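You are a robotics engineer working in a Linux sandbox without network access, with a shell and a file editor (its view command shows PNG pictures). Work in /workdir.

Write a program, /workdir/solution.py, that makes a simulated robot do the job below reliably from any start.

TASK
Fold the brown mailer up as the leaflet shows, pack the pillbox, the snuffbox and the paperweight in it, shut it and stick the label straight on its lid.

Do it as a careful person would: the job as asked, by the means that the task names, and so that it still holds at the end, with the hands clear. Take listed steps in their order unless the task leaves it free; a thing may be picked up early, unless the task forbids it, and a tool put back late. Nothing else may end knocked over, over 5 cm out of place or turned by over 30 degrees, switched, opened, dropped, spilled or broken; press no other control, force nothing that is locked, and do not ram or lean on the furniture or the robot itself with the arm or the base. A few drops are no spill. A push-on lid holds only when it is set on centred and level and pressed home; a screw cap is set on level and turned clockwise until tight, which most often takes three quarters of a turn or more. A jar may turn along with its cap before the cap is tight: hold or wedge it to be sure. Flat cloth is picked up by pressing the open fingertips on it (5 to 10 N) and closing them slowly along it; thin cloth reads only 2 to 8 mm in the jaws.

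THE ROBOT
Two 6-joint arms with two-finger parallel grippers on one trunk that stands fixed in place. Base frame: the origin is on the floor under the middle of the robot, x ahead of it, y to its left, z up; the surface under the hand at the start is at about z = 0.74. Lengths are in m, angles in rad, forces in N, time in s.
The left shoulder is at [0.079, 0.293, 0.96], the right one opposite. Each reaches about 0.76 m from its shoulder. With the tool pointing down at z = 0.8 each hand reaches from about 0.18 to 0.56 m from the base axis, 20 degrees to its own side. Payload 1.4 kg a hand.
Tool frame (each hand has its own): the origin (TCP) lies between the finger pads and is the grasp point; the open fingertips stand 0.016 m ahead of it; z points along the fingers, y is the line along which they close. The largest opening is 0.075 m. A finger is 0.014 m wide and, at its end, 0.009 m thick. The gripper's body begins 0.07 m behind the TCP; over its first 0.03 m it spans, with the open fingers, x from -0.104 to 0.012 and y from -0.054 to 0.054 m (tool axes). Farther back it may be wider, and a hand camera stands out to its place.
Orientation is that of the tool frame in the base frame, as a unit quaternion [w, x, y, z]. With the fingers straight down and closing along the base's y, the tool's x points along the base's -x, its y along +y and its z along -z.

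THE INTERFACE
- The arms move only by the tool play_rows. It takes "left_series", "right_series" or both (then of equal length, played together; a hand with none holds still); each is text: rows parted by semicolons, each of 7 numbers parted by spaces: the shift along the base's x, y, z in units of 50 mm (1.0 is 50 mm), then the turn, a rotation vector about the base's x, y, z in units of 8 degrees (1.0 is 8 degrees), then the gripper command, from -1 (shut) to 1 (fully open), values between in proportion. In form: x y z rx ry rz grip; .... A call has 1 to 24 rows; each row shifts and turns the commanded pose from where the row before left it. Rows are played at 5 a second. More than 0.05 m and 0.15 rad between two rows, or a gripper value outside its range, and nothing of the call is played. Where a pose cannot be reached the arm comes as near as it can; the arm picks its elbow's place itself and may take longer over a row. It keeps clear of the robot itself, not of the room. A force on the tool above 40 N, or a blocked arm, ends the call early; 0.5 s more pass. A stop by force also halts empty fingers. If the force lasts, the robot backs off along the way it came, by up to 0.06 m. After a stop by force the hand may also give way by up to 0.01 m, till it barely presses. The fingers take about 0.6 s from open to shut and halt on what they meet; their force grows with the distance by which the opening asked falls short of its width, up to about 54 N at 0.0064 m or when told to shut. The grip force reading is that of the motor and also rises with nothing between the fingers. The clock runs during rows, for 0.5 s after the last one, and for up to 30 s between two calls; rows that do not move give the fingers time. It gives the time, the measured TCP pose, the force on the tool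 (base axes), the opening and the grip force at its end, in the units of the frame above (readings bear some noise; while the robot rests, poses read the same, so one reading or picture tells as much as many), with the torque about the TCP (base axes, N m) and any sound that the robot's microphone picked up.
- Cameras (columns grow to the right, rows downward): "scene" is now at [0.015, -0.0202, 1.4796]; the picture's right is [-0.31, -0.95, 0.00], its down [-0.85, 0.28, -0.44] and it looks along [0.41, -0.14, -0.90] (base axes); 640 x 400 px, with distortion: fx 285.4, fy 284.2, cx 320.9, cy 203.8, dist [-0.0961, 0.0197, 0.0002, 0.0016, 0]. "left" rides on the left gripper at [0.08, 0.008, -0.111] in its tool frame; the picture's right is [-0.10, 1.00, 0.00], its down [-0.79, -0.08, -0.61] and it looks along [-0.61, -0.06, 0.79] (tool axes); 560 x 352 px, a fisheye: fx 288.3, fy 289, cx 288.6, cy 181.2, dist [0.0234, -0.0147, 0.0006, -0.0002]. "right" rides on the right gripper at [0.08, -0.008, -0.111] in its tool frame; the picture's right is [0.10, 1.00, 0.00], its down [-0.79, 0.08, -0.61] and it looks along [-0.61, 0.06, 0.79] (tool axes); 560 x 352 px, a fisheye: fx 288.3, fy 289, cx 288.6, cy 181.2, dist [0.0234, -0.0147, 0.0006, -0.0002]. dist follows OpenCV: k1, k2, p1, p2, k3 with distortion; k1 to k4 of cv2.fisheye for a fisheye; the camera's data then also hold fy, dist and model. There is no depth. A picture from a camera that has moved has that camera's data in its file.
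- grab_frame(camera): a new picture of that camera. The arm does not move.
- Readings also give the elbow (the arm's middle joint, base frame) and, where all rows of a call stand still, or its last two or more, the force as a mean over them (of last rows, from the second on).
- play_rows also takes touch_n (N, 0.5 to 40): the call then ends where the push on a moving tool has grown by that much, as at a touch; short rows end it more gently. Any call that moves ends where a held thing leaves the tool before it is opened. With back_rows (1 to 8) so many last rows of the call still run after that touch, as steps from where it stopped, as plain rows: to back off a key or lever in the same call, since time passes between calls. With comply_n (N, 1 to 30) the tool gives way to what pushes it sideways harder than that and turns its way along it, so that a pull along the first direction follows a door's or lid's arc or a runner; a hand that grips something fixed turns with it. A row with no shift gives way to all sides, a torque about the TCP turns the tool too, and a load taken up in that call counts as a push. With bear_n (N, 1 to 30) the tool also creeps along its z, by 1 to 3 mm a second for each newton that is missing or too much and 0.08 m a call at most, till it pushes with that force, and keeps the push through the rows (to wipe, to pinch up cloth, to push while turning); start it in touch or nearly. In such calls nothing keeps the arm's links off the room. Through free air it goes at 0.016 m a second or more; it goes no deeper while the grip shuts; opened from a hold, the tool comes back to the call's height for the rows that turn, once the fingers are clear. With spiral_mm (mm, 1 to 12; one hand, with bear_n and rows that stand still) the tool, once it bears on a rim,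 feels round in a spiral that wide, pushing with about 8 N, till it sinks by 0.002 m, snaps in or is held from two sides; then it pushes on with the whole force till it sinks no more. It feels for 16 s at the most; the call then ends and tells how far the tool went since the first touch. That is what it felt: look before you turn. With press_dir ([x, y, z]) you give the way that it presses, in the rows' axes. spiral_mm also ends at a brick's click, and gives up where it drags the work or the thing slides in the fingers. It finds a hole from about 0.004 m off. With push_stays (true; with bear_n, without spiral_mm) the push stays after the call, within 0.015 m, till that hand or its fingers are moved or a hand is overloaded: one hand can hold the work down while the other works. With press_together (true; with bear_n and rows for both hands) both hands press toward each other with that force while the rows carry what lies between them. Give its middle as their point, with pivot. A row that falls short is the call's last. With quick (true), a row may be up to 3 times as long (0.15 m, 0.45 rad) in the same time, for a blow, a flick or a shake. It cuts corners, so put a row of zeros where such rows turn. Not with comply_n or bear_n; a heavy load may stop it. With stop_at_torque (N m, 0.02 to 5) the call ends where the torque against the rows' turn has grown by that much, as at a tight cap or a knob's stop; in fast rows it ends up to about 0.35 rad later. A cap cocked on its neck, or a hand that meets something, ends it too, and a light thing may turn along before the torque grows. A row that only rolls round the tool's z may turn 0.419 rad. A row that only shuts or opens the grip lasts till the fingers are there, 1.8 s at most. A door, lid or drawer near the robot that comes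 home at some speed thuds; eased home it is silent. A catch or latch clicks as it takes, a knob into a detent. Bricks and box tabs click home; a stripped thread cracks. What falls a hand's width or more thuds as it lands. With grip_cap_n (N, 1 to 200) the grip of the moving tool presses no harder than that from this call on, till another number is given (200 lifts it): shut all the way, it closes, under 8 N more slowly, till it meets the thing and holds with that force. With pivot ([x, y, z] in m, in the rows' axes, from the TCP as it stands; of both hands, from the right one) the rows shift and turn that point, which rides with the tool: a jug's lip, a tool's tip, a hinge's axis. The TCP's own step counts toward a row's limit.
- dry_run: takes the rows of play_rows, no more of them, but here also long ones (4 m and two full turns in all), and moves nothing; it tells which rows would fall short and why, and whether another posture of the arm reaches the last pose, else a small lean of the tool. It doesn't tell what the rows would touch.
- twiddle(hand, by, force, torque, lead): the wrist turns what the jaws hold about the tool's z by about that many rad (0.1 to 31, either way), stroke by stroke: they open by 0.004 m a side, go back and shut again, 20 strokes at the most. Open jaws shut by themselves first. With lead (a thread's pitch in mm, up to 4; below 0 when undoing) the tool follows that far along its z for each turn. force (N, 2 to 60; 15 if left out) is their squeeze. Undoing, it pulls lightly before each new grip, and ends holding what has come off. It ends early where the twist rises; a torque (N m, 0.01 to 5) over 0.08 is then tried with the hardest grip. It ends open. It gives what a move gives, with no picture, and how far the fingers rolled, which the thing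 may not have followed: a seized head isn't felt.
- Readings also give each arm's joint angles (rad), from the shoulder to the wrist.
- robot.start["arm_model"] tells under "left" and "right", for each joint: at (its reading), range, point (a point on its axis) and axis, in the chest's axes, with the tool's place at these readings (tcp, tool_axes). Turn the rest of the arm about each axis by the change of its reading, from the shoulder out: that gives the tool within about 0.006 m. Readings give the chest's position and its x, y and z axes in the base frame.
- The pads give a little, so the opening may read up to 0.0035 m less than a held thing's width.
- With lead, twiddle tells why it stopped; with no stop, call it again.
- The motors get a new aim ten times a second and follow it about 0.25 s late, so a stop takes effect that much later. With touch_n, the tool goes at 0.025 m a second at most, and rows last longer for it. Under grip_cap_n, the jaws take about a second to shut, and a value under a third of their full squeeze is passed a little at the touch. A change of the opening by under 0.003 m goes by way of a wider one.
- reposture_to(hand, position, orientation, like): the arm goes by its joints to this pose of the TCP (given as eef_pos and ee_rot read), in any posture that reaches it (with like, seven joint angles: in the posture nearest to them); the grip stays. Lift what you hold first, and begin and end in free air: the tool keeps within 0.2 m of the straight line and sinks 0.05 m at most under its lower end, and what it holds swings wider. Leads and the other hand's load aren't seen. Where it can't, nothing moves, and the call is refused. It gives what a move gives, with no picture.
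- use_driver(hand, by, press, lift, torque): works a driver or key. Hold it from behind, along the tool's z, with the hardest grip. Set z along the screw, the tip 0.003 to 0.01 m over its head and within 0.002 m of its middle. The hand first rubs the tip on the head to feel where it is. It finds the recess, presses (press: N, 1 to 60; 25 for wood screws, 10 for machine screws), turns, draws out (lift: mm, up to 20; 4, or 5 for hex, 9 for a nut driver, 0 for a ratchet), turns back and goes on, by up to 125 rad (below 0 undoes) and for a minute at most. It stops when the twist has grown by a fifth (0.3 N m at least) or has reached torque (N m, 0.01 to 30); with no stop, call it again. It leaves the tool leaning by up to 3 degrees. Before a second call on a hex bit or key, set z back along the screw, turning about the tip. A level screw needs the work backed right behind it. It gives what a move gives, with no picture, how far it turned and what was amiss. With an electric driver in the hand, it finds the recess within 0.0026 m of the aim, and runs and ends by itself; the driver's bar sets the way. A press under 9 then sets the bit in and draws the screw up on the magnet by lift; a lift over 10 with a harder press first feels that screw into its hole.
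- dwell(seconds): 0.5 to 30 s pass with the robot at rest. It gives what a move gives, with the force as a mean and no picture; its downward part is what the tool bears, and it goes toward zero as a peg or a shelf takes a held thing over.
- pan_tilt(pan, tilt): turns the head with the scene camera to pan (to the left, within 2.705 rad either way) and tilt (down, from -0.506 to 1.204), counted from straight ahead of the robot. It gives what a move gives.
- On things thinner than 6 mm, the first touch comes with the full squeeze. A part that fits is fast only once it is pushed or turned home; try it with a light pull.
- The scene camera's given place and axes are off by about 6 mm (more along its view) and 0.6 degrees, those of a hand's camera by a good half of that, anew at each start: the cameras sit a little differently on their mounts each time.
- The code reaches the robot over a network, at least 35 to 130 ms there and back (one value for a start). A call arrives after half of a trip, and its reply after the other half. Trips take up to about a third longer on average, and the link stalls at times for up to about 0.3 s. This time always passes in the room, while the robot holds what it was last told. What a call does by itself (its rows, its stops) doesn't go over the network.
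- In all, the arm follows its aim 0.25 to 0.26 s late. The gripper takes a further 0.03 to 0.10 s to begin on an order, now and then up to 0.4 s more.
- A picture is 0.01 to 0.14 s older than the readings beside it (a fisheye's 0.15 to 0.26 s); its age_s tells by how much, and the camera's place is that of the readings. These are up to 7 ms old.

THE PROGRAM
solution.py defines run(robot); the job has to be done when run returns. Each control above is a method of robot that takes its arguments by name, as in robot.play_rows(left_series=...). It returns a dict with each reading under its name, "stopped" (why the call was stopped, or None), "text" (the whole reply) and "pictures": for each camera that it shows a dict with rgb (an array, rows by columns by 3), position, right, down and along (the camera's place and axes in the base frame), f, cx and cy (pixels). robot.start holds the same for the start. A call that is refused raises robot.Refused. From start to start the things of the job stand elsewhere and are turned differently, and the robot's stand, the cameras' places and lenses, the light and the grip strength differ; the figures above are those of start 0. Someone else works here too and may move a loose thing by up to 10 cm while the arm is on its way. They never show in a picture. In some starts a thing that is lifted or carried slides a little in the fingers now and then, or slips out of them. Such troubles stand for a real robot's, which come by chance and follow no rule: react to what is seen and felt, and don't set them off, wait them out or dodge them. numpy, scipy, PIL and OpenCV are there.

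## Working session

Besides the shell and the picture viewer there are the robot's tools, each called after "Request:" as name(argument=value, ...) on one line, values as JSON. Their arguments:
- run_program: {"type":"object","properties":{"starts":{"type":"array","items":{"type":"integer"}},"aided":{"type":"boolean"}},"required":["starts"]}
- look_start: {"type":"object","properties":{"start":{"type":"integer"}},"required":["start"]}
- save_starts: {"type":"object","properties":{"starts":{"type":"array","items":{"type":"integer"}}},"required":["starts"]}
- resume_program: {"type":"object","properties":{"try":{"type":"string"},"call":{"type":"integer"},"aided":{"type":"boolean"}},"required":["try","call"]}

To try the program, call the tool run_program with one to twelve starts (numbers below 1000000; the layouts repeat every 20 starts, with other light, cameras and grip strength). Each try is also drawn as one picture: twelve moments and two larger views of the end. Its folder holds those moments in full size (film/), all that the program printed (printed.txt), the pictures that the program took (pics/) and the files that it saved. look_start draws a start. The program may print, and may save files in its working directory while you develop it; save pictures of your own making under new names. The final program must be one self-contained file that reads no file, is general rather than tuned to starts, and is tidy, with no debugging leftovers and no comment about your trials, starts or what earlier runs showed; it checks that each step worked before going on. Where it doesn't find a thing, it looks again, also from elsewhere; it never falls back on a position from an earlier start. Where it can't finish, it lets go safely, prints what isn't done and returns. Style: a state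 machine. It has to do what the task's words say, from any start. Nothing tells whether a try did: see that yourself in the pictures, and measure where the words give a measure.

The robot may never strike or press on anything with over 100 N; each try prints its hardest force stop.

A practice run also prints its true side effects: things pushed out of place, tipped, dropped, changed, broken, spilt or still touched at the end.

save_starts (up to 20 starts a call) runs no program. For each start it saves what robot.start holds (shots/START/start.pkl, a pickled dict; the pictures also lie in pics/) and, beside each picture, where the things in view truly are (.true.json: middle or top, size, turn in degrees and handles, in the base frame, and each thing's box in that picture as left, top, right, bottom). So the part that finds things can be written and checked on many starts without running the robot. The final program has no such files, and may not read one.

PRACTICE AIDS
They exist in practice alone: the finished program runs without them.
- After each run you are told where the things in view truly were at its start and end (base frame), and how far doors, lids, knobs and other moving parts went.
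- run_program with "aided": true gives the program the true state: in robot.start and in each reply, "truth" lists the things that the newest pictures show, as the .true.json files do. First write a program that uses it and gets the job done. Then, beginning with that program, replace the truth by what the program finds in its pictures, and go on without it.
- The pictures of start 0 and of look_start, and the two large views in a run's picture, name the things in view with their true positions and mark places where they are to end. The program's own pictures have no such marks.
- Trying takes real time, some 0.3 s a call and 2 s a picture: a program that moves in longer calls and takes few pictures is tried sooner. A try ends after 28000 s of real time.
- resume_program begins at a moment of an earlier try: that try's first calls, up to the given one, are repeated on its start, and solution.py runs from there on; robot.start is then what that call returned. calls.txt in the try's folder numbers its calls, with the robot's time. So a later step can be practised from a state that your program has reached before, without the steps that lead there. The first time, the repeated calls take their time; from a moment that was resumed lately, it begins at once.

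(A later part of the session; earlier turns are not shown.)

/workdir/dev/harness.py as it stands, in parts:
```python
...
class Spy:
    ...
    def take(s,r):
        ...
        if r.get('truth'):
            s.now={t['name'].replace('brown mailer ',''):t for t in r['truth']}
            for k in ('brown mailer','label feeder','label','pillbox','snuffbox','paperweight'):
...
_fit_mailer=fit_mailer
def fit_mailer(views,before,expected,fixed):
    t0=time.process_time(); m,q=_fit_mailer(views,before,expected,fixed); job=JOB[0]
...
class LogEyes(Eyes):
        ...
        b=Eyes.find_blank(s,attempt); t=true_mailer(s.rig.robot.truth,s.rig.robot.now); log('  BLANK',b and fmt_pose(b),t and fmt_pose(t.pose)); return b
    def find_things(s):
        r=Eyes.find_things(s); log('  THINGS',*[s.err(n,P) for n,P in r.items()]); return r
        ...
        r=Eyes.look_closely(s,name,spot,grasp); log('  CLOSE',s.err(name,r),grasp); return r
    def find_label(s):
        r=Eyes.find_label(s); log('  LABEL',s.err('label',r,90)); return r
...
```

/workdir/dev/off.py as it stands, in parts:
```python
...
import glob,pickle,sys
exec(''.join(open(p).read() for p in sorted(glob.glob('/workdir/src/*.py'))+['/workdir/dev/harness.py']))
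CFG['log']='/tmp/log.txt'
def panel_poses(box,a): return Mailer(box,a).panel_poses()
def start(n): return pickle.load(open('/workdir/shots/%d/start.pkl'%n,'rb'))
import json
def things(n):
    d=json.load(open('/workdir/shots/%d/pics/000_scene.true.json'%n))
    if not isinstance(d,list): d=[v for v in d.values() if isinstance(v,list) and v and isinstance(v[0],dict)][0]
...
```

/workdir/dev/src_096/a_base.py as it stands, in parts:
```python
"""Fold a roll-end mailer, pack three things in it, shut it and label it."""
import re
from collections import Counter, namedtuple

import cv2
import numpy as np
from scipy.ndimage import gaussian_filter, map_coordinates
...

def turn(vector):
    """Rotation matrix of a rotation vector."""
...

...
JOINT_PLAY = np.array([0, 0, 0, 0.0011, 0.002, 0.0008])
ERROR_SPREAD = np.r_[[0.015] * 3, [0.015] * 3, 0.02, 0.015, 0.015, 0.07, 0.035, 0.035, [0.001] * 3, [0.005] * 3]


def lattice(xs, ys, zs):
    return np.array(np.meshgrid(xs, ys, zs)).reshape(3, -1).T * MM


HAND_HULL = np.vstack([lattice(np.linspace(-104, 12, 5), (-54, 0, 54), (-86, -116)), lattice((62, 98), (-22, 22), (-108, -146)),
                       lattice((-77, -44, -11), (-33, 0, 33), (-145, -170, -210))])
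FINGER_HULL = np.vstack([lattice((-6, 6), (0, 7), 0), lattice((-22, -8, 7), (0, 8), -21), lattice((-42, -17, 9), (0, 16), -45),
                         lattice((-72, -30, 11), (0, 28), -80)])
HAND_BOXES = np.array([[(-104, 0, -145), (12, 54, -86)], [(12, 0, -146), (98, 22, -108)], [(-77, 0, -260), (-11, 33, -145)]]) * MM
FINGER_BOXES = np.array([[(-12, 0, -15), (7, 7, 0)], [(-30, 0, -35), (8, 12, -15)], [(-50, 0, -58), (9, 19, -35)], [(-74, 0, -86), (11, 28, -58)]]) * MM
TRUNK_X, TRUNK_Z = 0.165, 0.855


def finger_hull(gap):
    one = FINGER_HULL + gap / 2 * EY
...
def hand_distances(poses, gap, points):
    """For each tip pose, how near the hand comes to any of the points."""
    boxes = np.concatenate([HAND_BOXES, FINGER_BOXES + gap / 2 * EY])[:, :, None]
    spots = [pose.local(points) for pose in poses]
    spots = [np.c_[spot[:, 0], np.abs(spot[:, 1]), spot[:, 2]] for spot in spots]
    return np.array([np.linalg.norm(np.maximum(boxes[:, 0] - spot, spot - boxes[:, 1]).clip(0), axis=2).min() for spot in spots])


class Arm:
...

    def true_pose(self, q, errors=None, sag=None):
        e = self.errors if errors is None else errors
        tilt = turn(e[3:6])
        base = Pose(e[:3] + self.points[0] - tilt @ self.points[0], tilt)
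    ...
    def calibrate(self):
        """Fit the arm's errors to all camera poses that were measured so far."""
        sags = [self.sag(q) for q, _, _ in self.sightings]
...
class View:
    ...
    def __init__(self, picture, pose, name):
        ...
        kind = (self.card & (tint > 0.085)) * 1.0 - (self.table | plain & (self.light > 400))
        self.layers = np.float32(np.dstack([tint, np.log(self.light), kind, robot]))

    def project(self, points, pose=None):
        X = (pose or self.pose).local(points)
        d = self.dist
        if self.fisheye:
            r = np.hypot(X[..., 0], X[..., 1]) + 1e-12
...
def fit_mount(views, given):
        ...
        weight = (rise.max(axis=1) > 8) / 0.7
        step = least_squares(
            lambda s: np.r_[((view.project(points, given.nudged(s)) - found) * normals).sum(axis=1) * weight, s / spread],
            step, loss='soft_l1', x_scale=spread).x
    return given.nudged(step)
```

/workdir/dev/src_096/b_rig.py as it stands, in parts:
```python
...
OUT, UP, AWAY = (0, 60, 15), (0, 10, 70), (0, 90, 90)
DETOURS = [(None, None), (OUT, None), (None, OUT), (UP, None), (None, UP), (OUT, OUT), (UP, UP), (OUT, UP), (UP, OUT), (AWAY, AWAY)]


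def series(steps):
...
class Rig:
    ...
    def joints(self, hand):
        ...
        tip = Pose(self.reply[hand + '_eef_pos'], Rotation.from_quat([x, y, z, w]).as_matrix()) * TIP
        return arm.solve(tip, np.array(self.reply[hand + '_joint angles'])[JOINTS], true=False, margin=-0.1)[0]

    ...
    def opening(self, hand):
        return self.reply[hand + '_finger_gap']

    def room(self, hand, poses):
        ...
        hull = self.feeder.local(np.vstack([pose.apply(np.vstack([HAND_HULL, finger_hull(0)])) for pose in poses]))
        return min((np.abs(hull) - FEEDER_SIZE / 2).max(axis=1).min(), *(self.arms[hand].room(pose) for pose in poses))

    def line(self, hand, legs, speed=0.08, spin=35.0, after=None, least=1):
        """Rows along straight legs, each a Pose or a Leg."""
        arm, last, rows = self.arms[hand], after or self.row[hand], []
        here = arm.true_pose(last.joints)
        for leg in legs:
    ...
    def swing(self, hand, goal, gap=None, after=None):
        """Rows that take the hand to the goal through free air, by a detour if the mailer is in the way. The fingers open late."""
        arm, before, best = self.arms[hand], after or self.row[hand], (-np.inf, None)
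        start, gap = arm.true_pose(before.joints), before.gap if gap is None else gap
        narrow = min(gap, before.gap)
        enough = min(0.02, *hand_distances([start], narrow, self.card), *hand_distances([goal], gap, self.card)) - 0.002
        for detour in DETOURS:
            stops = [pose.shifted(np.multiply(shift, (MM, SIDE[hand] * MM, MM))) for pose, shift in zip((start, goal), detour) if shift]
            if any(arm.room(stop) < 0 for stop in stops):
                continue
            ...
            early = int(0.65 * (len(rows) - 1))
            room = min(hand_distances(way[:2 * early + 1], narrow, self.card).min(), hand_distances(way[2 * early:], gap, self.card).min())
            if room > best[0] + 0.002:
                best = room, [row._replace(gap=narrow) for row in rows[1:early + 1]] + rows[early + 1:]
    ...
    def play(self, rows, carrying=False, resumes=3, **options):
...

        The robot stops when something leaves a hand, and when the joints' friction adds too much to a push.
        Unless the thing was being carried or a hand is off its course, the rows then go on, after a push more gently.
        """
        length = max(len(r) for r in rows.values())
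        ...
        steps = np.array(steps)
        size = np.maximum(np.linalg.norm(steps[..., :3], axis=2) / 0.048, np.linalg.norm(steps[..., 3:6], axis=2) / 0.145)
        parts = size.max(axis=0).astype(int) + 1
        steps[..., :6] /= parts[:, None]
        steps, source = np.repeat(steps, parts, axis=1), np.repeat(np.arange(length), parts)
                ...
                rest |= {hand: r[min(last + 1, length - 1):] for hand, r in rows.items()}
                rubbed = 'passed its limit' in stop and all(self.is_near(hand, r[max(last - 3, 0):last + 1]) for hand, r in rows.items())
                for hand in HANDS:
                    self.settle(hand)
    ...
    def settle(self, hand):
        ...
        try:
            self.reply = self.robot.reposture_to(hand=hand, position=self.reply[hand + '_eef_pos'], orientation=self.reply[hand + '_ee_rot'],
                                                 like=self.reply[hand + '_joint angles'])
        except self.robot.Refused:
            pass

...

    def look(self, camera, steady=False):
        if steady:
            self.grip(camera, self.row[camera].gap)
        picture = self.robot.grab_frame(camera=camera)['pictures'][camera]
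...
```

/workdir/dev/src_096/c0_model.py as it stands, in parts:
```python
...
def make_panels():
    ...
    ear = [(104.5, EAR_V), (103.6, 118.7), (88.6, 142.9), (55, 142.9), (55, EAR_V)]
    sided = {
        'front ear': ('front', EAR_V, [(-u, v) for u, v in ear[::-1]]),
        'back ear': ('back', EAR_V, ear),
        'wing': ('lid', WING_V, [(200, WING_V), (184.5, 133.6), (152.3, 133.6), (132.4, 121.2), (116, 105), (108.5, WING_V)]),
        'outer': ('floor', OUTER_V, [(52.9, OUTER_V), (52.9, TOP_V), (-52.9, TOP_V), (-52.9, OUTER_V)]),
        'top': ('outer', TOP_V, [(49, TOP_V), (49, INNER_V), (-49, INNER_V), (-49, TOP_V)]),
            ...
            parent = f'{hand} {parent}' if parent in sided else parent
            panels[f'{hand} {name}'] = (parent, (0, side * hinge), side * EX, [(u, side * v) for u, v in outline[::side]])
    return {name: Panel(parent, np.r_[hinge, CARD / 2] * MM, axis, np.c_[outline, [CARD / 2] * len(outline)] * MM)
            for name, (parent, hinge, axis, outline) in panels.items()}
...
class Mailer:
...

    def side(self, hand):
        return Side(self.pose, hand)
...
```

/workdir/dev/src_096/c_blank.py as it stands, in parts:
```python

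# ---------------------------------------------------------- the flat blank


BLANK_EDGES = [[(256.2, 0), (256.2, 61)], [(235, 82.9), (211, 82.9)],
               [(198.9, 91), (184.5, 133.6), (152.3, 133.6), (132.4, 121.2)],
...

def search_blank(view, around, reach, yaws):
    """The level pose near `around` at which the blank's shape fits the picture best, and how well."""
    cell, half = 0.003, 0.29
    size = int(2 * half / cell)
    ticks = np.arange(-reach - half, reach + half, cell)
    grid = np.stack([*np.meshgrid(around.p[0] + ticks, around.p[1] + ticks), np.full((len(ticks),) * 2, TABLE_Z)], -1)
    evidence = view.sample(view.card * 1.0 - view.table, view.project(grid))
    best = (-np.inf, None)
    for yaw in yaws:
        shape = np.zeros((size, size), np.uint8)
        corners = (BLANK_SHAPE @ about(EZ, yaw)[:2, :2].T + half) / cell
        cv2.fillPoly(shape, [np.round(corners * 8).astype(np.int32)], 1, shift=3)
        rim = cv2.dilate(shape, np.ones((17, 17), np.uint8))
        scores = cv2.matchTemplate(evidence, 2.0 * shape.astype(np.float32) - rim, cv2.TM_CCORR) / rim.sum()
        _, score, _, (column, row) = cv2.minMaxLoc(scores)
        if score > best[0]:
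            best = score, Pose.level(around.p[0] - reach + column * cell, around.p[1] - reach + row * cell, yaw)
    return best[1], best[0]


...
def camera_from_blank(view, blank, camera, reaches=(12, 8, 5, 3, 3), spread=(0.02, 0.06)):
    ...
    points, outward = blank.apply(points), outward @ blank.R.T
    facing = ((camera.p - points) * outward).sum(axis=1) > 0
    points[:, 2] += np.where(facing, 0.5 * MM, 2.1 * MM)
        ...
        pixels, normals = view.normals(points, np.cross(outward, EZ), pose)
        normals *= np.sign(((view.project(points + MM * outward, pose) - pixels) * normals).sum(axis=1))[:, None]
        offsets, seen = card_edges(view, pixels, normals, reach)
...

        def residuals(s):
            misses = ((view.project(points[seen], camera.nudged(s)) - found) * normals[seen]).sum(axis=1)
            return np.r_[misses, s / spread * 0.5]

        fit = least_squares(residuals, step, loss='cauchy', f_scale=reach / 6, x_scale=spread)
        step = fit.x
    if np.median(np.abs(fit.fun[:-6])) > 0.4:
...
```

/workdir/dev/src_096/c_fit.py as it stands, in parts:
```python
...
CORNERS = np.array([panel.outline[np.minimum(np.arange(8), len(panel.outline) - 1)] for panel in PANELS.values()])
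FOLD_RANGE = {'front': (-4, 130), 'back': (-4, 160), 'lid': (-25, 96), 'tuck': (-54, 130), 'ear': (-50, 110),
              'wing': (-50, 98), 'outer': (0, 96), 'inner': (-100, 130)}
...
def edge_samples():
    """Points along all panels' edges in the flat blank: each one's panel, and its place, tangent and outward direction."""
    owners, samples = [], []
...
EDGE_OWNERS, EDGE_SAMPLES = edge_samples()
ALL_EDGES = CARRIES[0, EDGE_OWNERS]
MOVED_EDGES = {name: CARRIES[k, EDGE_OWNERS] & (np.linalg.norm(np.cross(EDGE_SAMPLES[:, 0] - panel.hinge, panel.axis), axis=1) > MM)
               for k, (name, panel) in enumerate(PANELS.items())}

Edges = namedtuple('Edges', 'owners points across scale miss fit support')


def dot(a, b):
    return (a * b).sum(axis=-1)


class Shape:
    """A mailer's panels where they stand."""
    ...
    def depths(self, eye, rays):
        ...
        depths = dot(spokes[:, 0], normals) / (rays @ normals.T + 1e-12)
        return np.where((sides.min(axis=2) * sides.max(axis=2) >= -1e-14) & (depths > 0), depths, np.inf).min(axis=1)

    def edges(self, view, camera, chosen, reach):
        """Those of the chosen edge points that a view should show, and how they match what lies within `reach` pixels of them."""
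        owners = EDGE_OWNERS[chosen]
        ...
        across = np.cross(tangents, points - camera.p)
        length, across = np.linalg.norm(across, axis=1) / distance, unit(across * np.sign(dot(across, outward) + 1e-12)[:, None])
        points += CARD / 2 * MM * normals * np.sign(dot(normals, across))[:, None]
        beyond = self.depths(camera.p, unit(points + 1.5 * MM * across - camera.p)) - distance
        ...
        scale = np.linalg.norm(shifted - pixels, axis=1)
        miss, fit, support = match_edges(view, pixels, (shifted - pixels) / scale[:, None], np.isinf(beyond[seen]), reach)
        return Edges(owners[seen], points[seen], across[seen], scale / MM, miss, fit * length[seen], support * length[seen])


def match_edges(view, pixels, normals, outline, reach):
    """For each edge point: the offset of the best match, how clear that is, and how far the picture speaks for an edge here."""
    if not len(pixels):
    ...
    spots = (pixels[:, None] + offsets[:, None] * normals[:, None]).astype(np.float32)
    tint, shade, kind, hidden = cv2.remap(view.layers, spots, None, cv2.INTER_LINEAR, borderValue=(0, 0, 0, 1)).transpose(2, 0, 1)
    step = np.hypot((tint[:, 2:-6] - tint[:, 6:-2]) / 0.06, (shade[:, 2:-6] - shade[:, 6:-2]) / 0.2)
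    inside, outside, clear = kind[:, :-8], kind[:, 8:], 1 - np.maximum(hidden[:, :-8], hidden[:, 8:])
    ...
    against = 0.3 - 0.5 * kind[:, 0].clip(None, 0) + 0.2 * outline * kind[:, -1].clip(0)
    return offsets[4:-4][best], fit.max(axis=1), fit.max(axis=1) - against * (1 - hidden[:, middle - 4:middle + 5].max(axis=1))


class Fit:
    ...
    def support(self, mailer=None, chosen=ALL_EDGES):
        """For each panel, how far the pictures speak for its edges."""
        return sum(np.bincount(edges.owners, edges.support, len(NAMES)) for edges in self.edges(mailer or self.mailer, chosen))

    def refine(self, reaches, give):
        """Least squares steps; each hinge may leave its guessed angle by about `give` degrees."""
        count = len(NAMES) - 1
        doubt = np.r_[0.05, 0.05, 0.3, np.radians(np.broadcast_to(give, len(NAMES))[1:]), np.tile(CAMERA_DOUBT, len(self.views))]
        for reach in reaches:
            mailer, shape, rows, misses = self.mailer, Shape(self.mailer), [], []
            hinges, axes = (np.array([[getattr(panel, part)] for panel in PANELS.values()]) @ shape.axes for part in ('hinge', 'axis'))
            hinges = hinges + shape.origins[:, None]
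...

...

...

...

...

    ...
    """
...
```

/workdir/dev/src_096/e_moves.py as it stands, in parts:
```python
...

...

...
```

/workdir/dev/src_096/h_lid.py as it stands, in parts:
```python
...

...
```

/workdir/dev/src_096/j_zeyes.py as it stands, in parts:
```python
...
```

```bash
cd /workdir; cat > dev/regress.py <<'E'
# python3 dev/regress.py SRCDIR : prints digests of motion rows (fake robot) and of the vision on saved snaps
import glob,pickle,sys,json,hashlib
exec(''.join(open(p).read() for p in sorted(glob.glob(sys.argv[1]+'/*.py'))+['/workdir/dev/harness.py']))
CFG['log']='/tmp/log_r.txt'; CFG['snap']=False
def start(n): return pickle.load(open('/workdir/shots/%d/start.pkl'%n,'rb'))
def things(n):
    d=json.load(open('/workdir/shots/%d/pics/000_scene.true.json'%n))
    if not isinstance(d,list): d=[v for v in d.values() if isinstance(v,list) and v and isinstance(v[0],dict)][0]
    return {t['name']:t for t in d}
def H(x): return hashlib.md5(repr(x).encode()).hexdigest()[:6]
class Fake:
    Refused=KeyboardInterrupt
    def __init__(s): s.calls=[]
    def dry_run(s,**k): return {'text':'ok'}
    def play_rows(s,**k):
        s.calls.append({a:(np.round([[float(x) for x in r.split()] for r in b.split(';')],3)+0).tolist() if isinstance(b,str) else b for a,b in k.items()})
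        r=dict(s.rig.reply); r['stopped']=None; r['text']='click'
        for h in HANDS:
            q=s.rig.row[h].joints; T=s.rig.arms[h].read_pose(q)*TIP.inverse(); x,y,z,w=Rotation.from_matrix(T.R).as_quat()
            r[h+'_eef_pos']=T.p; r[h+'_ee_rot']=[w,x,y,z]; r[h+'_joint angles']=np.insert(q,2,0); r[h+'_finger_gap']=s.rig.row[h].gap
        return r
    def dwell(s,**k): s.calls.append(k); return s.rig.reply
    def pan_tilt(s,**k): return s.rig.reply
def motion(n):
    T=things(n); f=Fake(); f.start=start(n); job=Job(f); rig=f.rig=job.rig; rig.look=lambda *a,**k:None
    m=T['brown mailer']; W=dict(m=Mailer(Pose.level(*m['centre'][:2],m['yaw']+90)),spots={k:Pose.level(*T[k]['centre'][:2],T[k]['yaw']) for k in THINGS},
        label=Pose.level(*T['label']['centre'][:2],T['label']['yaw']+90,LABEL_Z))
    job.mailer=W['m']; G=globals(); saved={k:G[k] for k in('slide_box','drag_blank','drag_box','carry','pick','holds','find_thing','find_label','fit_label')}
    for k in('slide_box','drag_blank','drag_box'):
        def w(rig,box,goal,*a,k=k): saved[k](rig,box,goal,*a); W['m']=Mailer(goal,W['m'].angles)
        G[k]=w
    def pick_(rig,spot,grasp):
        W['held']=min(W['spots'],key=lambda k:np.linalg.norm(W['spots'][k].p-spot)); W['g']=grasp; G['holds']=lambda *a:True
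        return saved['pick'](rig,spot,grasp)
    def carry_(rig,grasp,way):
        r=saved['carry'](rig,grasp,way); p=(way[-1]*Pose((0,0,-0.006))).p; s=W['spots'][W['held']]
        W['spots'][W['held']]=Pose.level(*p[:2],s.yaw+np.degrees(np.arctan2(-way[-1].R[0,1],way[-1].R[1,1]))-W['g'].yaw); return r
    G['pick'],G['carry']=pick_,carry_
    class E(Eyes):
        def survey(s,mailer,expected,fixed): W['m']=W['m'].folded(expected); s.watch(mailer.pose); return W['m']
        def label_on_lid(s,box): return Pose()
        def glance(s,m,*a): s.rig.fly({'left':watch_pose(m.pose,'left')},OPENING); return m.pose
    G['find_thing']=lambda v,n,*a:(W['spots'][n],1); G['find_label']=lambda *a:(W['label'],1); G['fit_label']=lambda v,l:(l,1)
    job.eyes=E(rig); park(rig); state=job.find_label; out=[]
    while state:
        k=len(f.calls); name=state.__name__; state=state()
        if len(f.calls)>k: out.append(name+':'+H(f.calls[k:]))
    k=len(f.calls); M=W['m'].folded({'lid':20,'tuck':50})
    slide_box(rig,M.pose,job.shutting_site(),32); box=job.shutting_site(); lower_lid(rig,box,np.array([115,24,31]),46,200); lower_lid(rig,box,np.array([115,24,31]),69,200)
    rig.move('right',[astride(box,*key) for key in PRESS_HOME],0.05); roll_side(rig,Side(box,'left'),np.array([0,150,60]),True); let_go(rig); out.append('extra:'+H(f.calls[k:]))
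    G.update(saved); print(n,len(f.calls),*out)
def rnd(p): return None if p is None else (p.p*1000).round(2).tolist()+[round(p.yaw,2)]
def vision():
    for path in sorted(glob.glob('/workdir/runs/096_start169/snap_*survey.pkl'))[::3]+sorted(glob.glob('/workdir/runs/096_start169/snap_*survey.pkl'))[-1:]:
        d=unsnap(path); m,q=_fit_mailer(d['views'],Mailer(*d['before']),d['expected'],d['fixed']); v=d['views'][0]
        print(path[-15:-11],round(q,2),rnd(m.pose),H({k:round(float(a),2) for k,a in m.angles.items()}),lid_gape(d['views'][1:],m.pose),
              H([(rnd(p),round(float(s),3)) for p,s in [find_thing(v,n,*THING_AREA) for n in THINGS]+[find_label(v,*LABEL_AREA)]]))
    s=start(3); rig=Rig(type('R',(),{'start':s})); v=View(s['pictures']['scene'],picture_pose(s['pictures']['scene']),'scene')
    b,q=search_blank(v,Pose.level(0.32,0,0),0.27,np.arange(-48,49,4)); c,w=camera_from_blank(v,b,v.pose,(12,8,5,3),(0.02,0.03)); print(rnd(b),rnd(c))
    print(rnd(fit_mount([View(s['pictures']['left'],Pose(),'left')],rig.arms['left'].given_mount)))
for n in (0,12,7): motion(n)
vision()
E
time python3 dev/regress.py dev/src_096 > /tmp/reg_old.txt; cut -c1-250 /tmp/reg_old.txt
```

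```text
0 322 find_label:d98686 clear_table:17154b clear_table:86f239 clear_table:2bcf38 clear_table:1b2e22 centre_blank:ce1dab lift_back_wall:756900 raise_back_wall:55919d make_room:9717e5 lift_front_wall:6a241c raise_front_wall:e291be fold_ears:aa3a0b fold
12 323 find_label:d98686 clear_table:34ef2a clear_table:953a94 clear_table:97c0b0 clear_table:15e8d4 centre_blank:d1af90 lift_back_wall:b220a4 raise_back_wall:8bc6c6 make_room:4a4140 lift_front_wall:8181f9 raise_front_wall:467e62 fold_ears:db66c7 fol
7 312 find_label:d98686 clear_table:a69995 clear_table:ea6872 clear_table:afecf8 centre_blank:2d7c78 lift_back_wall:235812 raise_back_wall:d41a8f make_room:fd5411 lift_front_wall:e4058a raise_front_wall:8bed10 fold_ears:b3d547 fold_ears:e54211 fold_s
0105 235.48 [335.96, 48.38, 740.0, 14.68] e140d9 0 cba938
0143 219.93 [300.06, 110.15, 740.0, 2.8] afddc8 1 70fbb9
0182 324.17 [412.21, 120.56, 740.0, 1.17] f2f456 -2 9cc436
0230 344.85 [411.82, 121.58, 740.0, 1.37] 123106 -1 40f4de
0266 336.66 [412.89, 128.44, 740.0, 1.33] 625e04 1 c95aa7
0317 311.9 [420.88, 127.99, 740.0, -2.66] b778bf 0 012803
0378 290.54 [428.35, 126.9, 740.0, -1.52] 38e021 16 069f3c
0426 326.04 [390.06, 35.95, 740.0, 2.26] b2752c 21 fc811b
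0476 360.06 [378.14, 28.82, 740.0, -2.04] 56d7bc 0 ad5e54
0526 355.93 [418.62, -3.62, 740.0, 30.56] 7e145d 0 e4ade7
0526 355.93 [418.62, -3.62, 740.0, 30.56] 7e145d 0 e4ade7
[413.0, -105.0, 740.0, 24.0] [18.03, -12.3, 1492.0, -109.46]
[87.57, 9.08, -140.72, 95.97]
real	1m36.216s
user	1m40.132s
sys	0m0.298s
```

```bash
cd /workdir; cat > /tmp/tidy1.py <<'E'
import sys; sys.path.insert(0,'/workdir/dev'); from sub import sub
sub('src/a_base.py',
('''"""Fold a roll-end mailer, pack three things in it, shut it and label it."""
''','''"""Fold a roll-end mailer, pack three things in it, shut it and label it.

The state machine is the class Job at the end. Before it come the arms and cameras, a model of the mailer
that is fitted to the pictures after every move, and the moves themselves.
"""
'''),
('''ERROR_SPREAD = np.r_[[0.015] * 3, [0.015] * 3, 0.02, 0.015, 0.015, 0.07, 0.035, 0.035, [0.001] * 3, [0.005] * 3]


def lattice(xs, ys, zs):
''','''# An arm's errors: shift and turn of its base, the offset of each joint, shift and turn of its hand.
ERROR_SPREAD = np.r_[[0.015] * 3, [0.015] * 3, 0.02, 0.015, 0.015, 0.07, 0.035, 0.035, [0.001] * 3, [0.005] * 3]


def lattice(xs, ys, zs):
    """All points with these coordinates (mm), in m."""
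'''),
('''HAND_HULL = np.vstack([lattice(np.linspace(-104, 12, 5), (-54, 0, 54), (-86, -116)), lattice((62, 98), (-22, 22), (-108, -146)),
                       lattice((-77, -44, -11), (-33, 0, 33), (-145, -170, -210))])
FINGER_HULL = np.vstack([lattice((-6, 6), (0, 7), 0), lattice((-22, -8, 7), (0, 8), -21), lattice((-42, -17, 9), (0, 16), -45),
                         lattice((-72, -30, 11), (0, 28), -80)])
HAND_BOXES = np.array([[(-104, 0, -145), (12, 54, -86)], [(12, 0, -146), (98, 22, -108)], [(-77, 0, -260), (-11, 33, -145)]]) * MM
FINGER_BOXES = np.array([[(-12, 0, -15), (7, 7, 0)], [(-30, 0, -35), (8, 12, -15)], [(-50, 0, -58), (9, 19, -35)], [(-74, 0, -86), (11, 28, -58)]]) * MM
''','''HAND_HULL = np.vstack([lattice(np.linspace(-104, 12, 5), (-54, 0, 54), (-86, -116)),
                       lattice((62, 98), (-22, 22), (-108, -146)),
                       lattice((-77, -44, -11), (-33, 0, 33), (-145, -170, -210))])
FINGER_HULL = np.vstack([lattice((-6, 6), (0, 7), 0), lattice((-22, -8, 7), (0, 8), -21),
                         lattice((-42, -17, 9), (0, 16), -45), lattice((-72, -30, 11), (0, 28), -80)])
HAND_BOXES = np.array([[(-104, 0, -145), (12, 54, -86)], [(12, 0, -146), (98, 22, -108)],
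                       [(-77, 0, -260), (-11, 33, -145)]]) * MM
FINGER_BOXES = np.array([[(-12, 0, -15), (7, 7, 0)], [(-30, 0, -35), (8, 12, -15)],
                         [(-50, 0, -58), (9, 19, -35)], [(-74, 0, -86), (11, 28, -58)]]) * MM
'''),
('''    boxes = np.concatenate([HAND_BOXES, FINGER_BOXES + gap / 2 * EY])[:, :, None]
    spots = [pose.local(points) for pose in poses]
    spots = [np.c_[spot[:, 0], np.abs(spot[:, 1]), spot[:, 2]] for spot in spots]
    return np.array([np.linalg.norm(np.maximum(boxes[:, 0] - spot, spot - boxes[:, 1]).clip(0), axis=2).min() for spot in spots])
''','''    low, high = np.concatenate([HAND_BOXES, FINGER_BOXES + gap / 2 * EY]).transpose(1, 0, 2)[:, :, None]
    spots = [pose.local(points) for pose in poses]
    spots = [np.c_[spot[:, 0], np.abs(spot[:, 1]), spot[:, 2]] for spot in spots]
    return np.array([np.linalg.norm(np.maximum(low - spot, spot - high).clip(0), axis=2).min() for spot in spots])
'''),
('''    def true_pose(self, q, errors=None, sag=None):
''','''    def true_pose(self, q, errors=None, sag=None):
        """Where the tip really is at these joint readings."""
'''),
('''        """Fit the arm's errors to all camera poses that were measured so far."""''',
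 '''        """Fit the arm's errors to all camera poses that were measured so far. Tells how far each is missed."""'''),
('''        step = least_squares(
            lambda s: np.r_[((view.project(points, given.nudged(s)) - found) * normals).sum(axis=1) * weight, s / spread],
            step, loss='soft_l1', x_scale=spread).x
''','''
        def residuals(s):
            return np.r_[dot(view.project(points, given.nudged(s)) - found, normals) * weight, s / spread]

        step = least_squares(residuals, step, loss='soft_l1', x_scale=spread).x
'''),
('''def turn(vector):''','''def dot(a, b):
    return (a * b).sum(axis=-1)


def turn(vector):'''),
('''        self.layers = np.float32(np.dstack([tint, np.log(self.light), kind, robot]))

    def project(self, points, pose=None):
''','''        self.layers = np.float32(np.dstack([tint, np.log(self.light), kind, robot]))
        self.joints = None

    def project(self, points, pose=None):
        """The pixels of points, with the camera at its own pose or at the given one."""
'''),
)
sub('src/b_rig.py',
('''DETOURS = [(None, None), (OUT, None), (None, OUT), (UP, None), (None, UP), (OUT, OUT), (UP, UP), (OUT, UP), (UP, OUT), (AWAY, AWAY)]
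''','''DETOURS = [(None, None), (OUT, None), (None, OUT), (UP, None), (None, UP),
           (OUT, OUT), (UP, UP), (OUT, UP), (UP, OUT), (AWAY, AWAY)]
'''),
('''        """Rows that take the hand to the goal through free air, by a detour if the mailer is in the way. The fingers open late."""
''','''        """Rows that take the hand to the goal through free air, by a detour if the mailer is in the way.

        The fingers open late and shut early.
        """
'''),
('''        enough = min(0.02, *hand_distances([start], narrow, self.card), *hand_distances([goal], gap, self.card)) - 0.002
        for detour in DETOURS:
            stops = [pose.shifted(np.multiply(shift, (MM, SIDE[hand] * MM, MM))) for pose, shift in zip((start, goal), detour) if shift]
''','''        enough = min(0.02, self.card_room([start], narrow), self.card_room([goal], gap)) - 0.002
        for detour in DETOURS:
            stops = [pose.shifted(np.multiply(shift, (MM, SIDE[hand] * MM, MM)))
                     for pose, shift in zip((start, goal), detour) if shift]
'''),
('''            room = min(hand_distances(way[:2 * early + 1], narrow, self.card).min(), hand_distances(way[2 * early:], gap, self.card).min())
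''','''            room = min(self.card_room(way[:2 * early + 1], narrow), self.card_room(way[2 * early:], gap))
'''),
('''        return min((np.abs(hull) - FEEDER_SIZE / 2).max(axis=1).min(), *(self.arms[hand].room(pose) for pose in poses))
''','''        return min((np.abs(hull) - FEEDER_SIZE / 2).max(axis=1).min(), *(self.arms[hand].room(pose) for pose in poses))

    def card_room(self, poses, gap):
        """How near a hand comes to the mailer at these poses."""
        return hand_distances(poses, gap, self.card).min()
'''),
('''        The robot stops when something leaves a hand, and when the joints' friction adds too much to a push.
        Unless the thing was being carried or a hand is off its course, the rows then go on, after a push more gently.
''','''        The robot stops when something leaves a hand, and when the joints' friction adds too much to a push.
        Unless the thing was being carried or a hand is off its course, the rows then go on, a push more gently.
'''),
('''        size = np.maximum(np.linalg.norm(steps[..., :3], axis=2) / 0.048, np.linalg.norm(steps[..., 3:6], axis=2) / 0.145)
        parts = size.max(axis=0).astype(int) + 1
''','''        shifts, turns = np.linalg.norm(steps[..., :3], axis=2), np.linalg.norm(steps[..., 3:6], axis=2)
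        parts = np.maximum(shifts / 0.048, turns / 0.145).max(axis=0).astype(int) + 1
'''),
('''                rubbed = 'passed its limit' in stop and all(self.is_near(hand, r[max(last - 3, 0):last + 1]) for hand, r in rows.items())
''','''                on_course = all(self.is_near(hand, r[max(last - 3, 0):last + 1]) for hand, r in rows.items())
                rubbed = 'passed its limit' in stop and on_course
'''),
('''            self.reply = self.robot.reposture_to(hand=hand, position=self.reply[hand + '_eef_pos'], orientation=self.reply[hand + '_ee_rot'],
                                                 like=self.reply[hand + '_joint angles'])
''','''            self.reply = self.robot.reposture_to(hand=hand, position=self.reply[hand + '_eef_pos'],
                                                 orientation=self.reply[hand + '_ee_rot'],
                                                 like=self.reply[hand + '_joint angles'])
'''),
('''    def look(self, camera, steady=False):
''','''    def look(self, camera, steady=False):
        """A view from a camera's true pose; `steady` lets a hand come to rest first."""
'''),
)
sub('src/c0_model.py',
('''        'wing': ('lid', WING_V, [(200, WING_V), (184.5, 133.6), (152.3, 133.6), (132.4, 121.2), (116, 105), (108.5, WING_V)]),
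''','''        'wing': ('lid', WING_V, wing),
'''),
('''    sided = {
''','''    wing = [(200, WING_V), (184.5, 133.6), (152.3, 133.6), (132.4, 121.2), (116, 105), (108.5, WING_V)]
    sided = {
'''),
('''            panels[f'{hand} {name}'] = (parent, (0, side * hinge), side * EX, [(u, side * v) for u, v in outline[::side]])
''','''            outline = [(u, side * v) for u, v in outline[::side]]
            panels[f'{hand} {name}'] = (parent, (0, side * hinge), side * EX, outline)
'''),
)
sub('src/c_blank.py',
('''# ---------------------------------------------------------- the flat blank


BLANK''','''# ---------------------------------------------------------- the flat blank

BLANK'''),
('''def search_blank(view, around, reach, yaws):
    """The level pose near `around` at which the blank's shape fits the picture best, and how well."""
    cell, half = 0.003, 0.29
    size = int(2 * half / cell)
    ticks = np.arange(-reach - half, reach + half, cell)
    grid = np.stack([*np.meshgrid(around.p[0] + ticks, around.p[1] + ticks), np.full((len(ticks),) * 2, TABLE_Z)], -1)
    evidence = view.sample(view.card * 1.0 - view.table, view.project(grid))
    best = (-np.inf, None)
    for yaw in yaws:
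        shape = np.zeros((size, size), np.uint8)
        corners = (BLANK_SHAPE @ about(EZ, yaw)[:2, :2].T + half) / cell
        cv2.fillPoly(shape, [np.round(corners * 8).astype(np.int32)], 1, shift=3)
        rim = cv2.dilate(shape, np.ones((17, 17), np.uint8))
        scores = cv2.matchTemplate(evidence, 2.0 * shape.astype(np.float32) - rim, cv2.TM_CCORR) / rim.sum()
        _, score, _, (column, row) = cv2.minMaxLoc(scores)
        if score > best[0]:
            best = score, Pose.level(around.p[0] - reach + column * cell, around.p[1] - reach + row * cell, yaw)
    return best[1], best[0]
''','''def search_shape(view, image, around, reach, yaws, half, paint):
    """The level pose near `around` at which a shape on the table fits the image best.

    paint(canvas, to_cells, yaw) draws the shape, which reaches up to `half` from its middle.
    """
    cell = 0.003
    ticks = np.arange(-reach - half, reach + half, cell)
    grid = np.stack([*np.meshgrid(around[0] + ticks, around[1] + ticks), np.full((len(ticks),) * 2, TABLE_Z)], -1)
    evidence, best = view.sample(image, view.project(grid)), (-np.inf, None)
    for yaw in yaws:
        shape = np.zeros((int(2 * half / cell),) * 2, np.uint8)
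        paint(shape, lambda corners: np.round((corners + half) / cell * 8).astype(np.int32), yaw)
        rim = cv2.dilate(shape, np.ones((17, 17), np.uint8))
        scores = cv2.matchTemplate(evidence, 2.0 * shape.astype(np.float32) - rim, cv2.TM_CCORR) / rim.sum()
        _, score, _, (column, row) = cv2.minMaxLoc(scores)
        if score > best[0]:
            best = score, Pose.level(around[0] - reach + column * cell, around[1] - reach + row * cell, yaw)
    return best[1]


def search_blank(view, around, reach, yaws):
    """The level pose near `around` at which the flat blank fits the picture best."""
    def paint(canvas, to_cells, yaw):
        cv2.fillPoly(canvas, [to_cells(BLANK_SHAPE @ about(EZ, yaw)[:2, :2].T)], 1, shift=3)

    return search_shape(view, view.card * 1.0 - view.table, around.p, reach, yaws, 0.29, paint)
'''),
("facing = ((camera.p - points) * outward).sum(axis=1) > 0","facing = dot(camera.p - points, outward) > 0"),
("np.sign(((view.project(points + MM * outward, pose) - pixels) * normals).sum(axis=1))[:, None]","np.sign(dot(view.project(points + MM * outward, pose) - pixels, normals))[:, None]"),
("misses = ((view.project(points[seen], camera.nudged(s)) - found) * normals[seen]).sum(axis=1)","misses = dot(view.project(points[seen], camera.nudged(s)) - found, normals[seen])"),
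)
s=open('/workdir/src/c_fit.py').read(); a=s.index('def search_mailer'); b=s.index('def lid_gape')
sub('src/c_fit.py',
(s[a:b],'''def search_mailer(view, mailer, reach, yaws):
    """The mailer moved to the level pose near its own at which its outline fits the picture best."""
    around, eye = mailer.pose.p, view.pose.p

    def paint(canvas, to_cells, yaw):
        rays = Shape(mailer.placed(Pose.level(*around[:2], yaw))).corners - eye
        for corners in to_cells((eye - around + rays * (TABLE_Z - eye[2]) / rays[..., 2:])[..., :2]):
            cv2.fillConvexPoly(canvas, corners, 1, shift=3)

    return mailer.placed(search_shape(view, view.layers[..., 2], around, reach, mailer.pose.yaw + yaws, 0.36, paint))


'''),
("mailer = Mailer(search_mailer(views[0], mailer, reach, mailer.pose.yaw + yaws)[0], mailer.angles)","mailer = search_mailer(views[0], mailer, reach, yaws)"),
('''    """Points along all panels' edges in the flat blank: each one's panel, and its place, tangent and outward direction."""''',
 '''    """Points along all edges in the flat blank: each one's panel, and its place, tangent, outward way and normal."""'''),
('''ALL_EDGES = CARRIES[0, EDGE_OWNERS]
MOVED_EDGES = {name: CARRIES[k, EDGE_OWNERS] & (np.linalg.norm(np.cross(EDGE_SAMPLES[:, 0] - panel.hinge, panel.axis), axis=1) > MM)
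               for k, (name, panel) in enumerate(PANELS.items())}
''','''ALL_EDGES = CARRIES[0, EDGE_OWNERS]
MOVED_EDGES = {
    name: carried[EDGE_OWNERS] & (np.linalg.norm(np.cross(EDGE_SAMPLES[:, 0] - panel.hinge, panel.axis), axis=1) > MM)
    for carried, (name, panel) in zip(CARRIES, PANELS.items())}
'''),
('''def dot(a, b):
    return (a * b).sum(axis=-1)


''',''),
('''        return np.where((sides.min(axis=2) * sides.max(axis=2) >= -1e-14) & (depths > 0), depths, np.inf).min(axis=1)
''','''        return np.where((sides.min(axis=2) * sides.max(axis=2) >= -1e-14) & (depths > 0), depths, np.inf).min(axis=1)
'''),
('''        """Those of the chosen edge points that a view should show, and how they match what lies within `reach` pixels of them."""''',
 '''        """The chosen edge points that a view should show, and how they match what lies within `reach` pixels."""'''),
('''        length, across = np.linalg.norm(across, axis=1) / distance, unit(across * np.sign(dot(across, outward) + 1e-12)[:, None])
''','''        length = np.linalg.norm(across, axis=1) / distance
        across = unit(across * np.sign(dot(across, outward) + 1e-12)[:, None])
'''),
('''        miss, fit, support = match_edges(view, pixels, (shifted - pixels) / scale[:, None], np.isinf(beyond[seen]), reach)
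        return Edges(owners[seen], points[seen], across[seen], scale / MM, miss, fit * length[seen], support * length[seen])
''','''        outline, length = np.isinf(beyond[seen]), length[seen]
        miss, fit, support = match_edges(view, pixels, (shifted - pixels) / scale[:, None], outline, reach)
        return Edges(owners[seen], points[seen], across[seen], scale / MM, miss, fit * length, support * length)
'''),
('''    """For each edge point: the offset of the best match, how clear that is, and how far the picture speaks for an edge here."""''',
 '''    """For each edge point: the best match's offset, how clear it is, and how far the picture speaks for an edge."""'''),
('''    tint, shade, kind, hidden = cv2.remap(view.layers, spots, None, cv2.INTER_LINEAR, borderValue=(0, 0, 0, 1)).transpose(2, 0, 1)
''','''    profiles = cv2.remap(view.layers, spots, None, cv2.INTER_LINEAR, borderValue=(0, 0, 0, 1))
    tint, shade, kind, hidden = profiles.transpose(2, 0, 1)
'''),
('''    return offsets[4:-4][best], fit.max(axis=1), fit.max(axis=1) - against * (1 - hidden[:, middle - 4:middle + 5].max(axis=1))
''','''    in_sight = 1 - hidden[:, middle - 4:middle + 5].max(axis=1)
    return offsets[4:-4][best], fit.max(axis=1), fit.max(axis=1) - against * in_sight
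'''),
('''        return sum(np.bincount(edges.owners, edges.support, len(NAMES)) for edges in self.edges(mailer or self.mailer, chosen))
''','''        in_views = self.edges(mailer or self.mailer, chosen)
        return sum(np.bincount(edges.owners, edges.support, len(NAMES)) for edges in in_views)
'''),
('''        count = len(NAMES) - 1
        doubt = np.r_[0.05, 0.05, 0.3, np.radians(np.broadcast_to(give, len(NAMES))[1:]), np.tile(CAMERA_DOUBT, len(self.views))]
''','''        doubt = np.r_[0.05, 0.05, 0.3, np.radians(give[1:]), np.tile(CAMERA_DOUBT, len(self.views))]
'''),
('''            hinges, axes = (np.array([[getattr(panel, part)] for panel in PANELS.values()]) @ shape.axes for part in ('hinge', 'axis'))
            hinges = hinges + shape.origins[:, None]
''','''            hinges, axes = (HINGES @ shape.axes).transpose(1, 0, 2)
            hinges = hinges + shape.origins
'''),
('''(moments @ axes[:, 0].T + edges.across @ np.cross(hinges, axes)[:, 0].T)''','''(moments @ axes.T + edges.across @ np.cross(hinges, axes).T)'''),
('''                rows.append(np.c_[edges.across[:, :2], turns, folds[:, 1:], slips.reshape(len(slips), -1)] * edges.scale[:, None])
''','''                slopes = np.c_[edges.across[:, :2], turns, folds[:, 1:], slips.reshape(len(slips), self.slips.size)]
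                rows.append(slopes * edges.scale[:, None])
'''),
('''            offset = np.r_[0, 0, 0, np.radians([mailer[name] - self.guess[name] for name in NAMES[1:]]), self.slips.ravel()]
            step = np.zeros(len(doubt))
''','''            strayed = np.radians([mailer[name] - self.guess[name] for name in NAMES[1:]])
            offset, step = np.r_[0, 0, 0, strayed, self.slips.ravel()], np.zeros(len(doubt))
'''),
("self.slips += step[3 + count:].reshape(-1, 6)","self.slips += step[-self.slips.size:].reshape(-1, 6)"),
('''        """Try all angles of one hinge. Of the panels that it carries, those on loose hinges can only speak for an angle."""
        unsure = np.isin(NAMES, [other for child in carried_by(name)[1:] if child in loose for other in carried_by(child)])
''','''        """Try all angles of one hinge. Of the panels that it carries, those on loose hinges can't speak against one."""
        dangling = [child for child in carried_by(name)[1:] if child in loose]
        unsure = np.isin(NAMES, [other for child in dangling for other in carried_by(child)])
'''),
('''FOLD_RANGE = {''','''HINGES = np.array([(panel.hinge, panel.axis) for panel in PANELS.values()])
FOLD_RANGE = {'''),
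('''    """By how many degrees a lid that is nearly shut stands open: the hands' views show a dark gap along its near edges."""
    gapes, shifts, along, across = np.meshgrid(np.arange(-3, 24), np.arange(-3, 3.1, 0.5), np.arange(15, 96, 4), (-1.3, 1.3), indexing='ij')
    points = np.stack([WALL_U - along * cosd(gapes), WING_V + shifts + across, LID_HEIGHT + CARD / 2 + along * sind(gapes)], axis=-1) * MM
    contrast = 0
''','''    """By how many degrees a nearly shut lid stands open: the hands' views show a dark gap along its near edges."""
    gapes, shifts, along, across = np.meshgrid(np.arange(-3, 24), np.arange(-3, 3.1, 0.5), np.arange(15, 96, 4),
                                               (-1.3, 1.3), indexing='ij')
    u, z = WALL_U - along * cosd(gapes), LID_HEIGHT + CARD / 2 + along * sind(gapes)
    points, contrast = np.stack([u, WING_V + shifts + across, z], axis=-1) * MM, 0
'''),
('''    `expected` gives likely angles of the hinges that were worked on since it was seen before, `fixed` those that can't have moved.
''','''    `expected` gives likely angles of the hinges that were worked on since it was seen before,
    `fixed` those of the hinges that can't have moved.
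'''),
)
sub('src/c0_model.py',('''    def side(self, hand):''','''    def placed(self, pose):
        return Mailer(pose, self.angles)

    def side(self, hand):'''))
sub('src/d_calib.py',("seen, _ = search_blank(","seen = search_blank("))
sub('src/j_zeyes.py',("blank, fit = search_blank(","blank = search_blank("),
('''                pose, _ = search_mailer(self.rig.look('scene'), guess, 0.22, mailer.pose.yaw + np.arange(-90, 91, 6))
                mailer = Mailer(pose, mailer.angles)
''','''                mailer = mailer.placed(search_mailer(self.rig.look('scene'), guess, 0.22, np.arange(-90, 91, 6)).pose)
'''),
('''                return seen.folded({'lid': 180 - seen['back'] - lid_gape(self.views[1:], seen.pose)}) if is_shut(seen, NEARLY_SHUT) else seen
''','''                if is_shut(seen, NEARLY_SHUT):
                    return seen.folded({'lid': 180 - seen['back'] - lid_gape(self.views[1:], seen.pose)})
                return seen
'''),
('''        """Views of an area, each with the part to search: from the head with the hands parked, then also from a hand over it."""''',
 '''        """Views of an area, each with the part to search: first from the head, then also from a hand over it."""'''),
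('''        label, score = max((find_label(view, place.p[:2], 0.07, place.p[2]) for view in self.views), key=lambda found: min(found[1], 0.8))
''','''        sightings = [find_label(view, place.p[:2], 0.07, place.p[2]) for view in self.views]
        label, score = max(sightings, key=lambda found: min(found[1], 0.8))
'''),
)
E
python3 /tmp/tidy1.py && awk 'length>120 {print FILENAME":"FNR":"length}' src/a* src/b* src/c* src/d* src/j_z*
```

```text
(no output)
```

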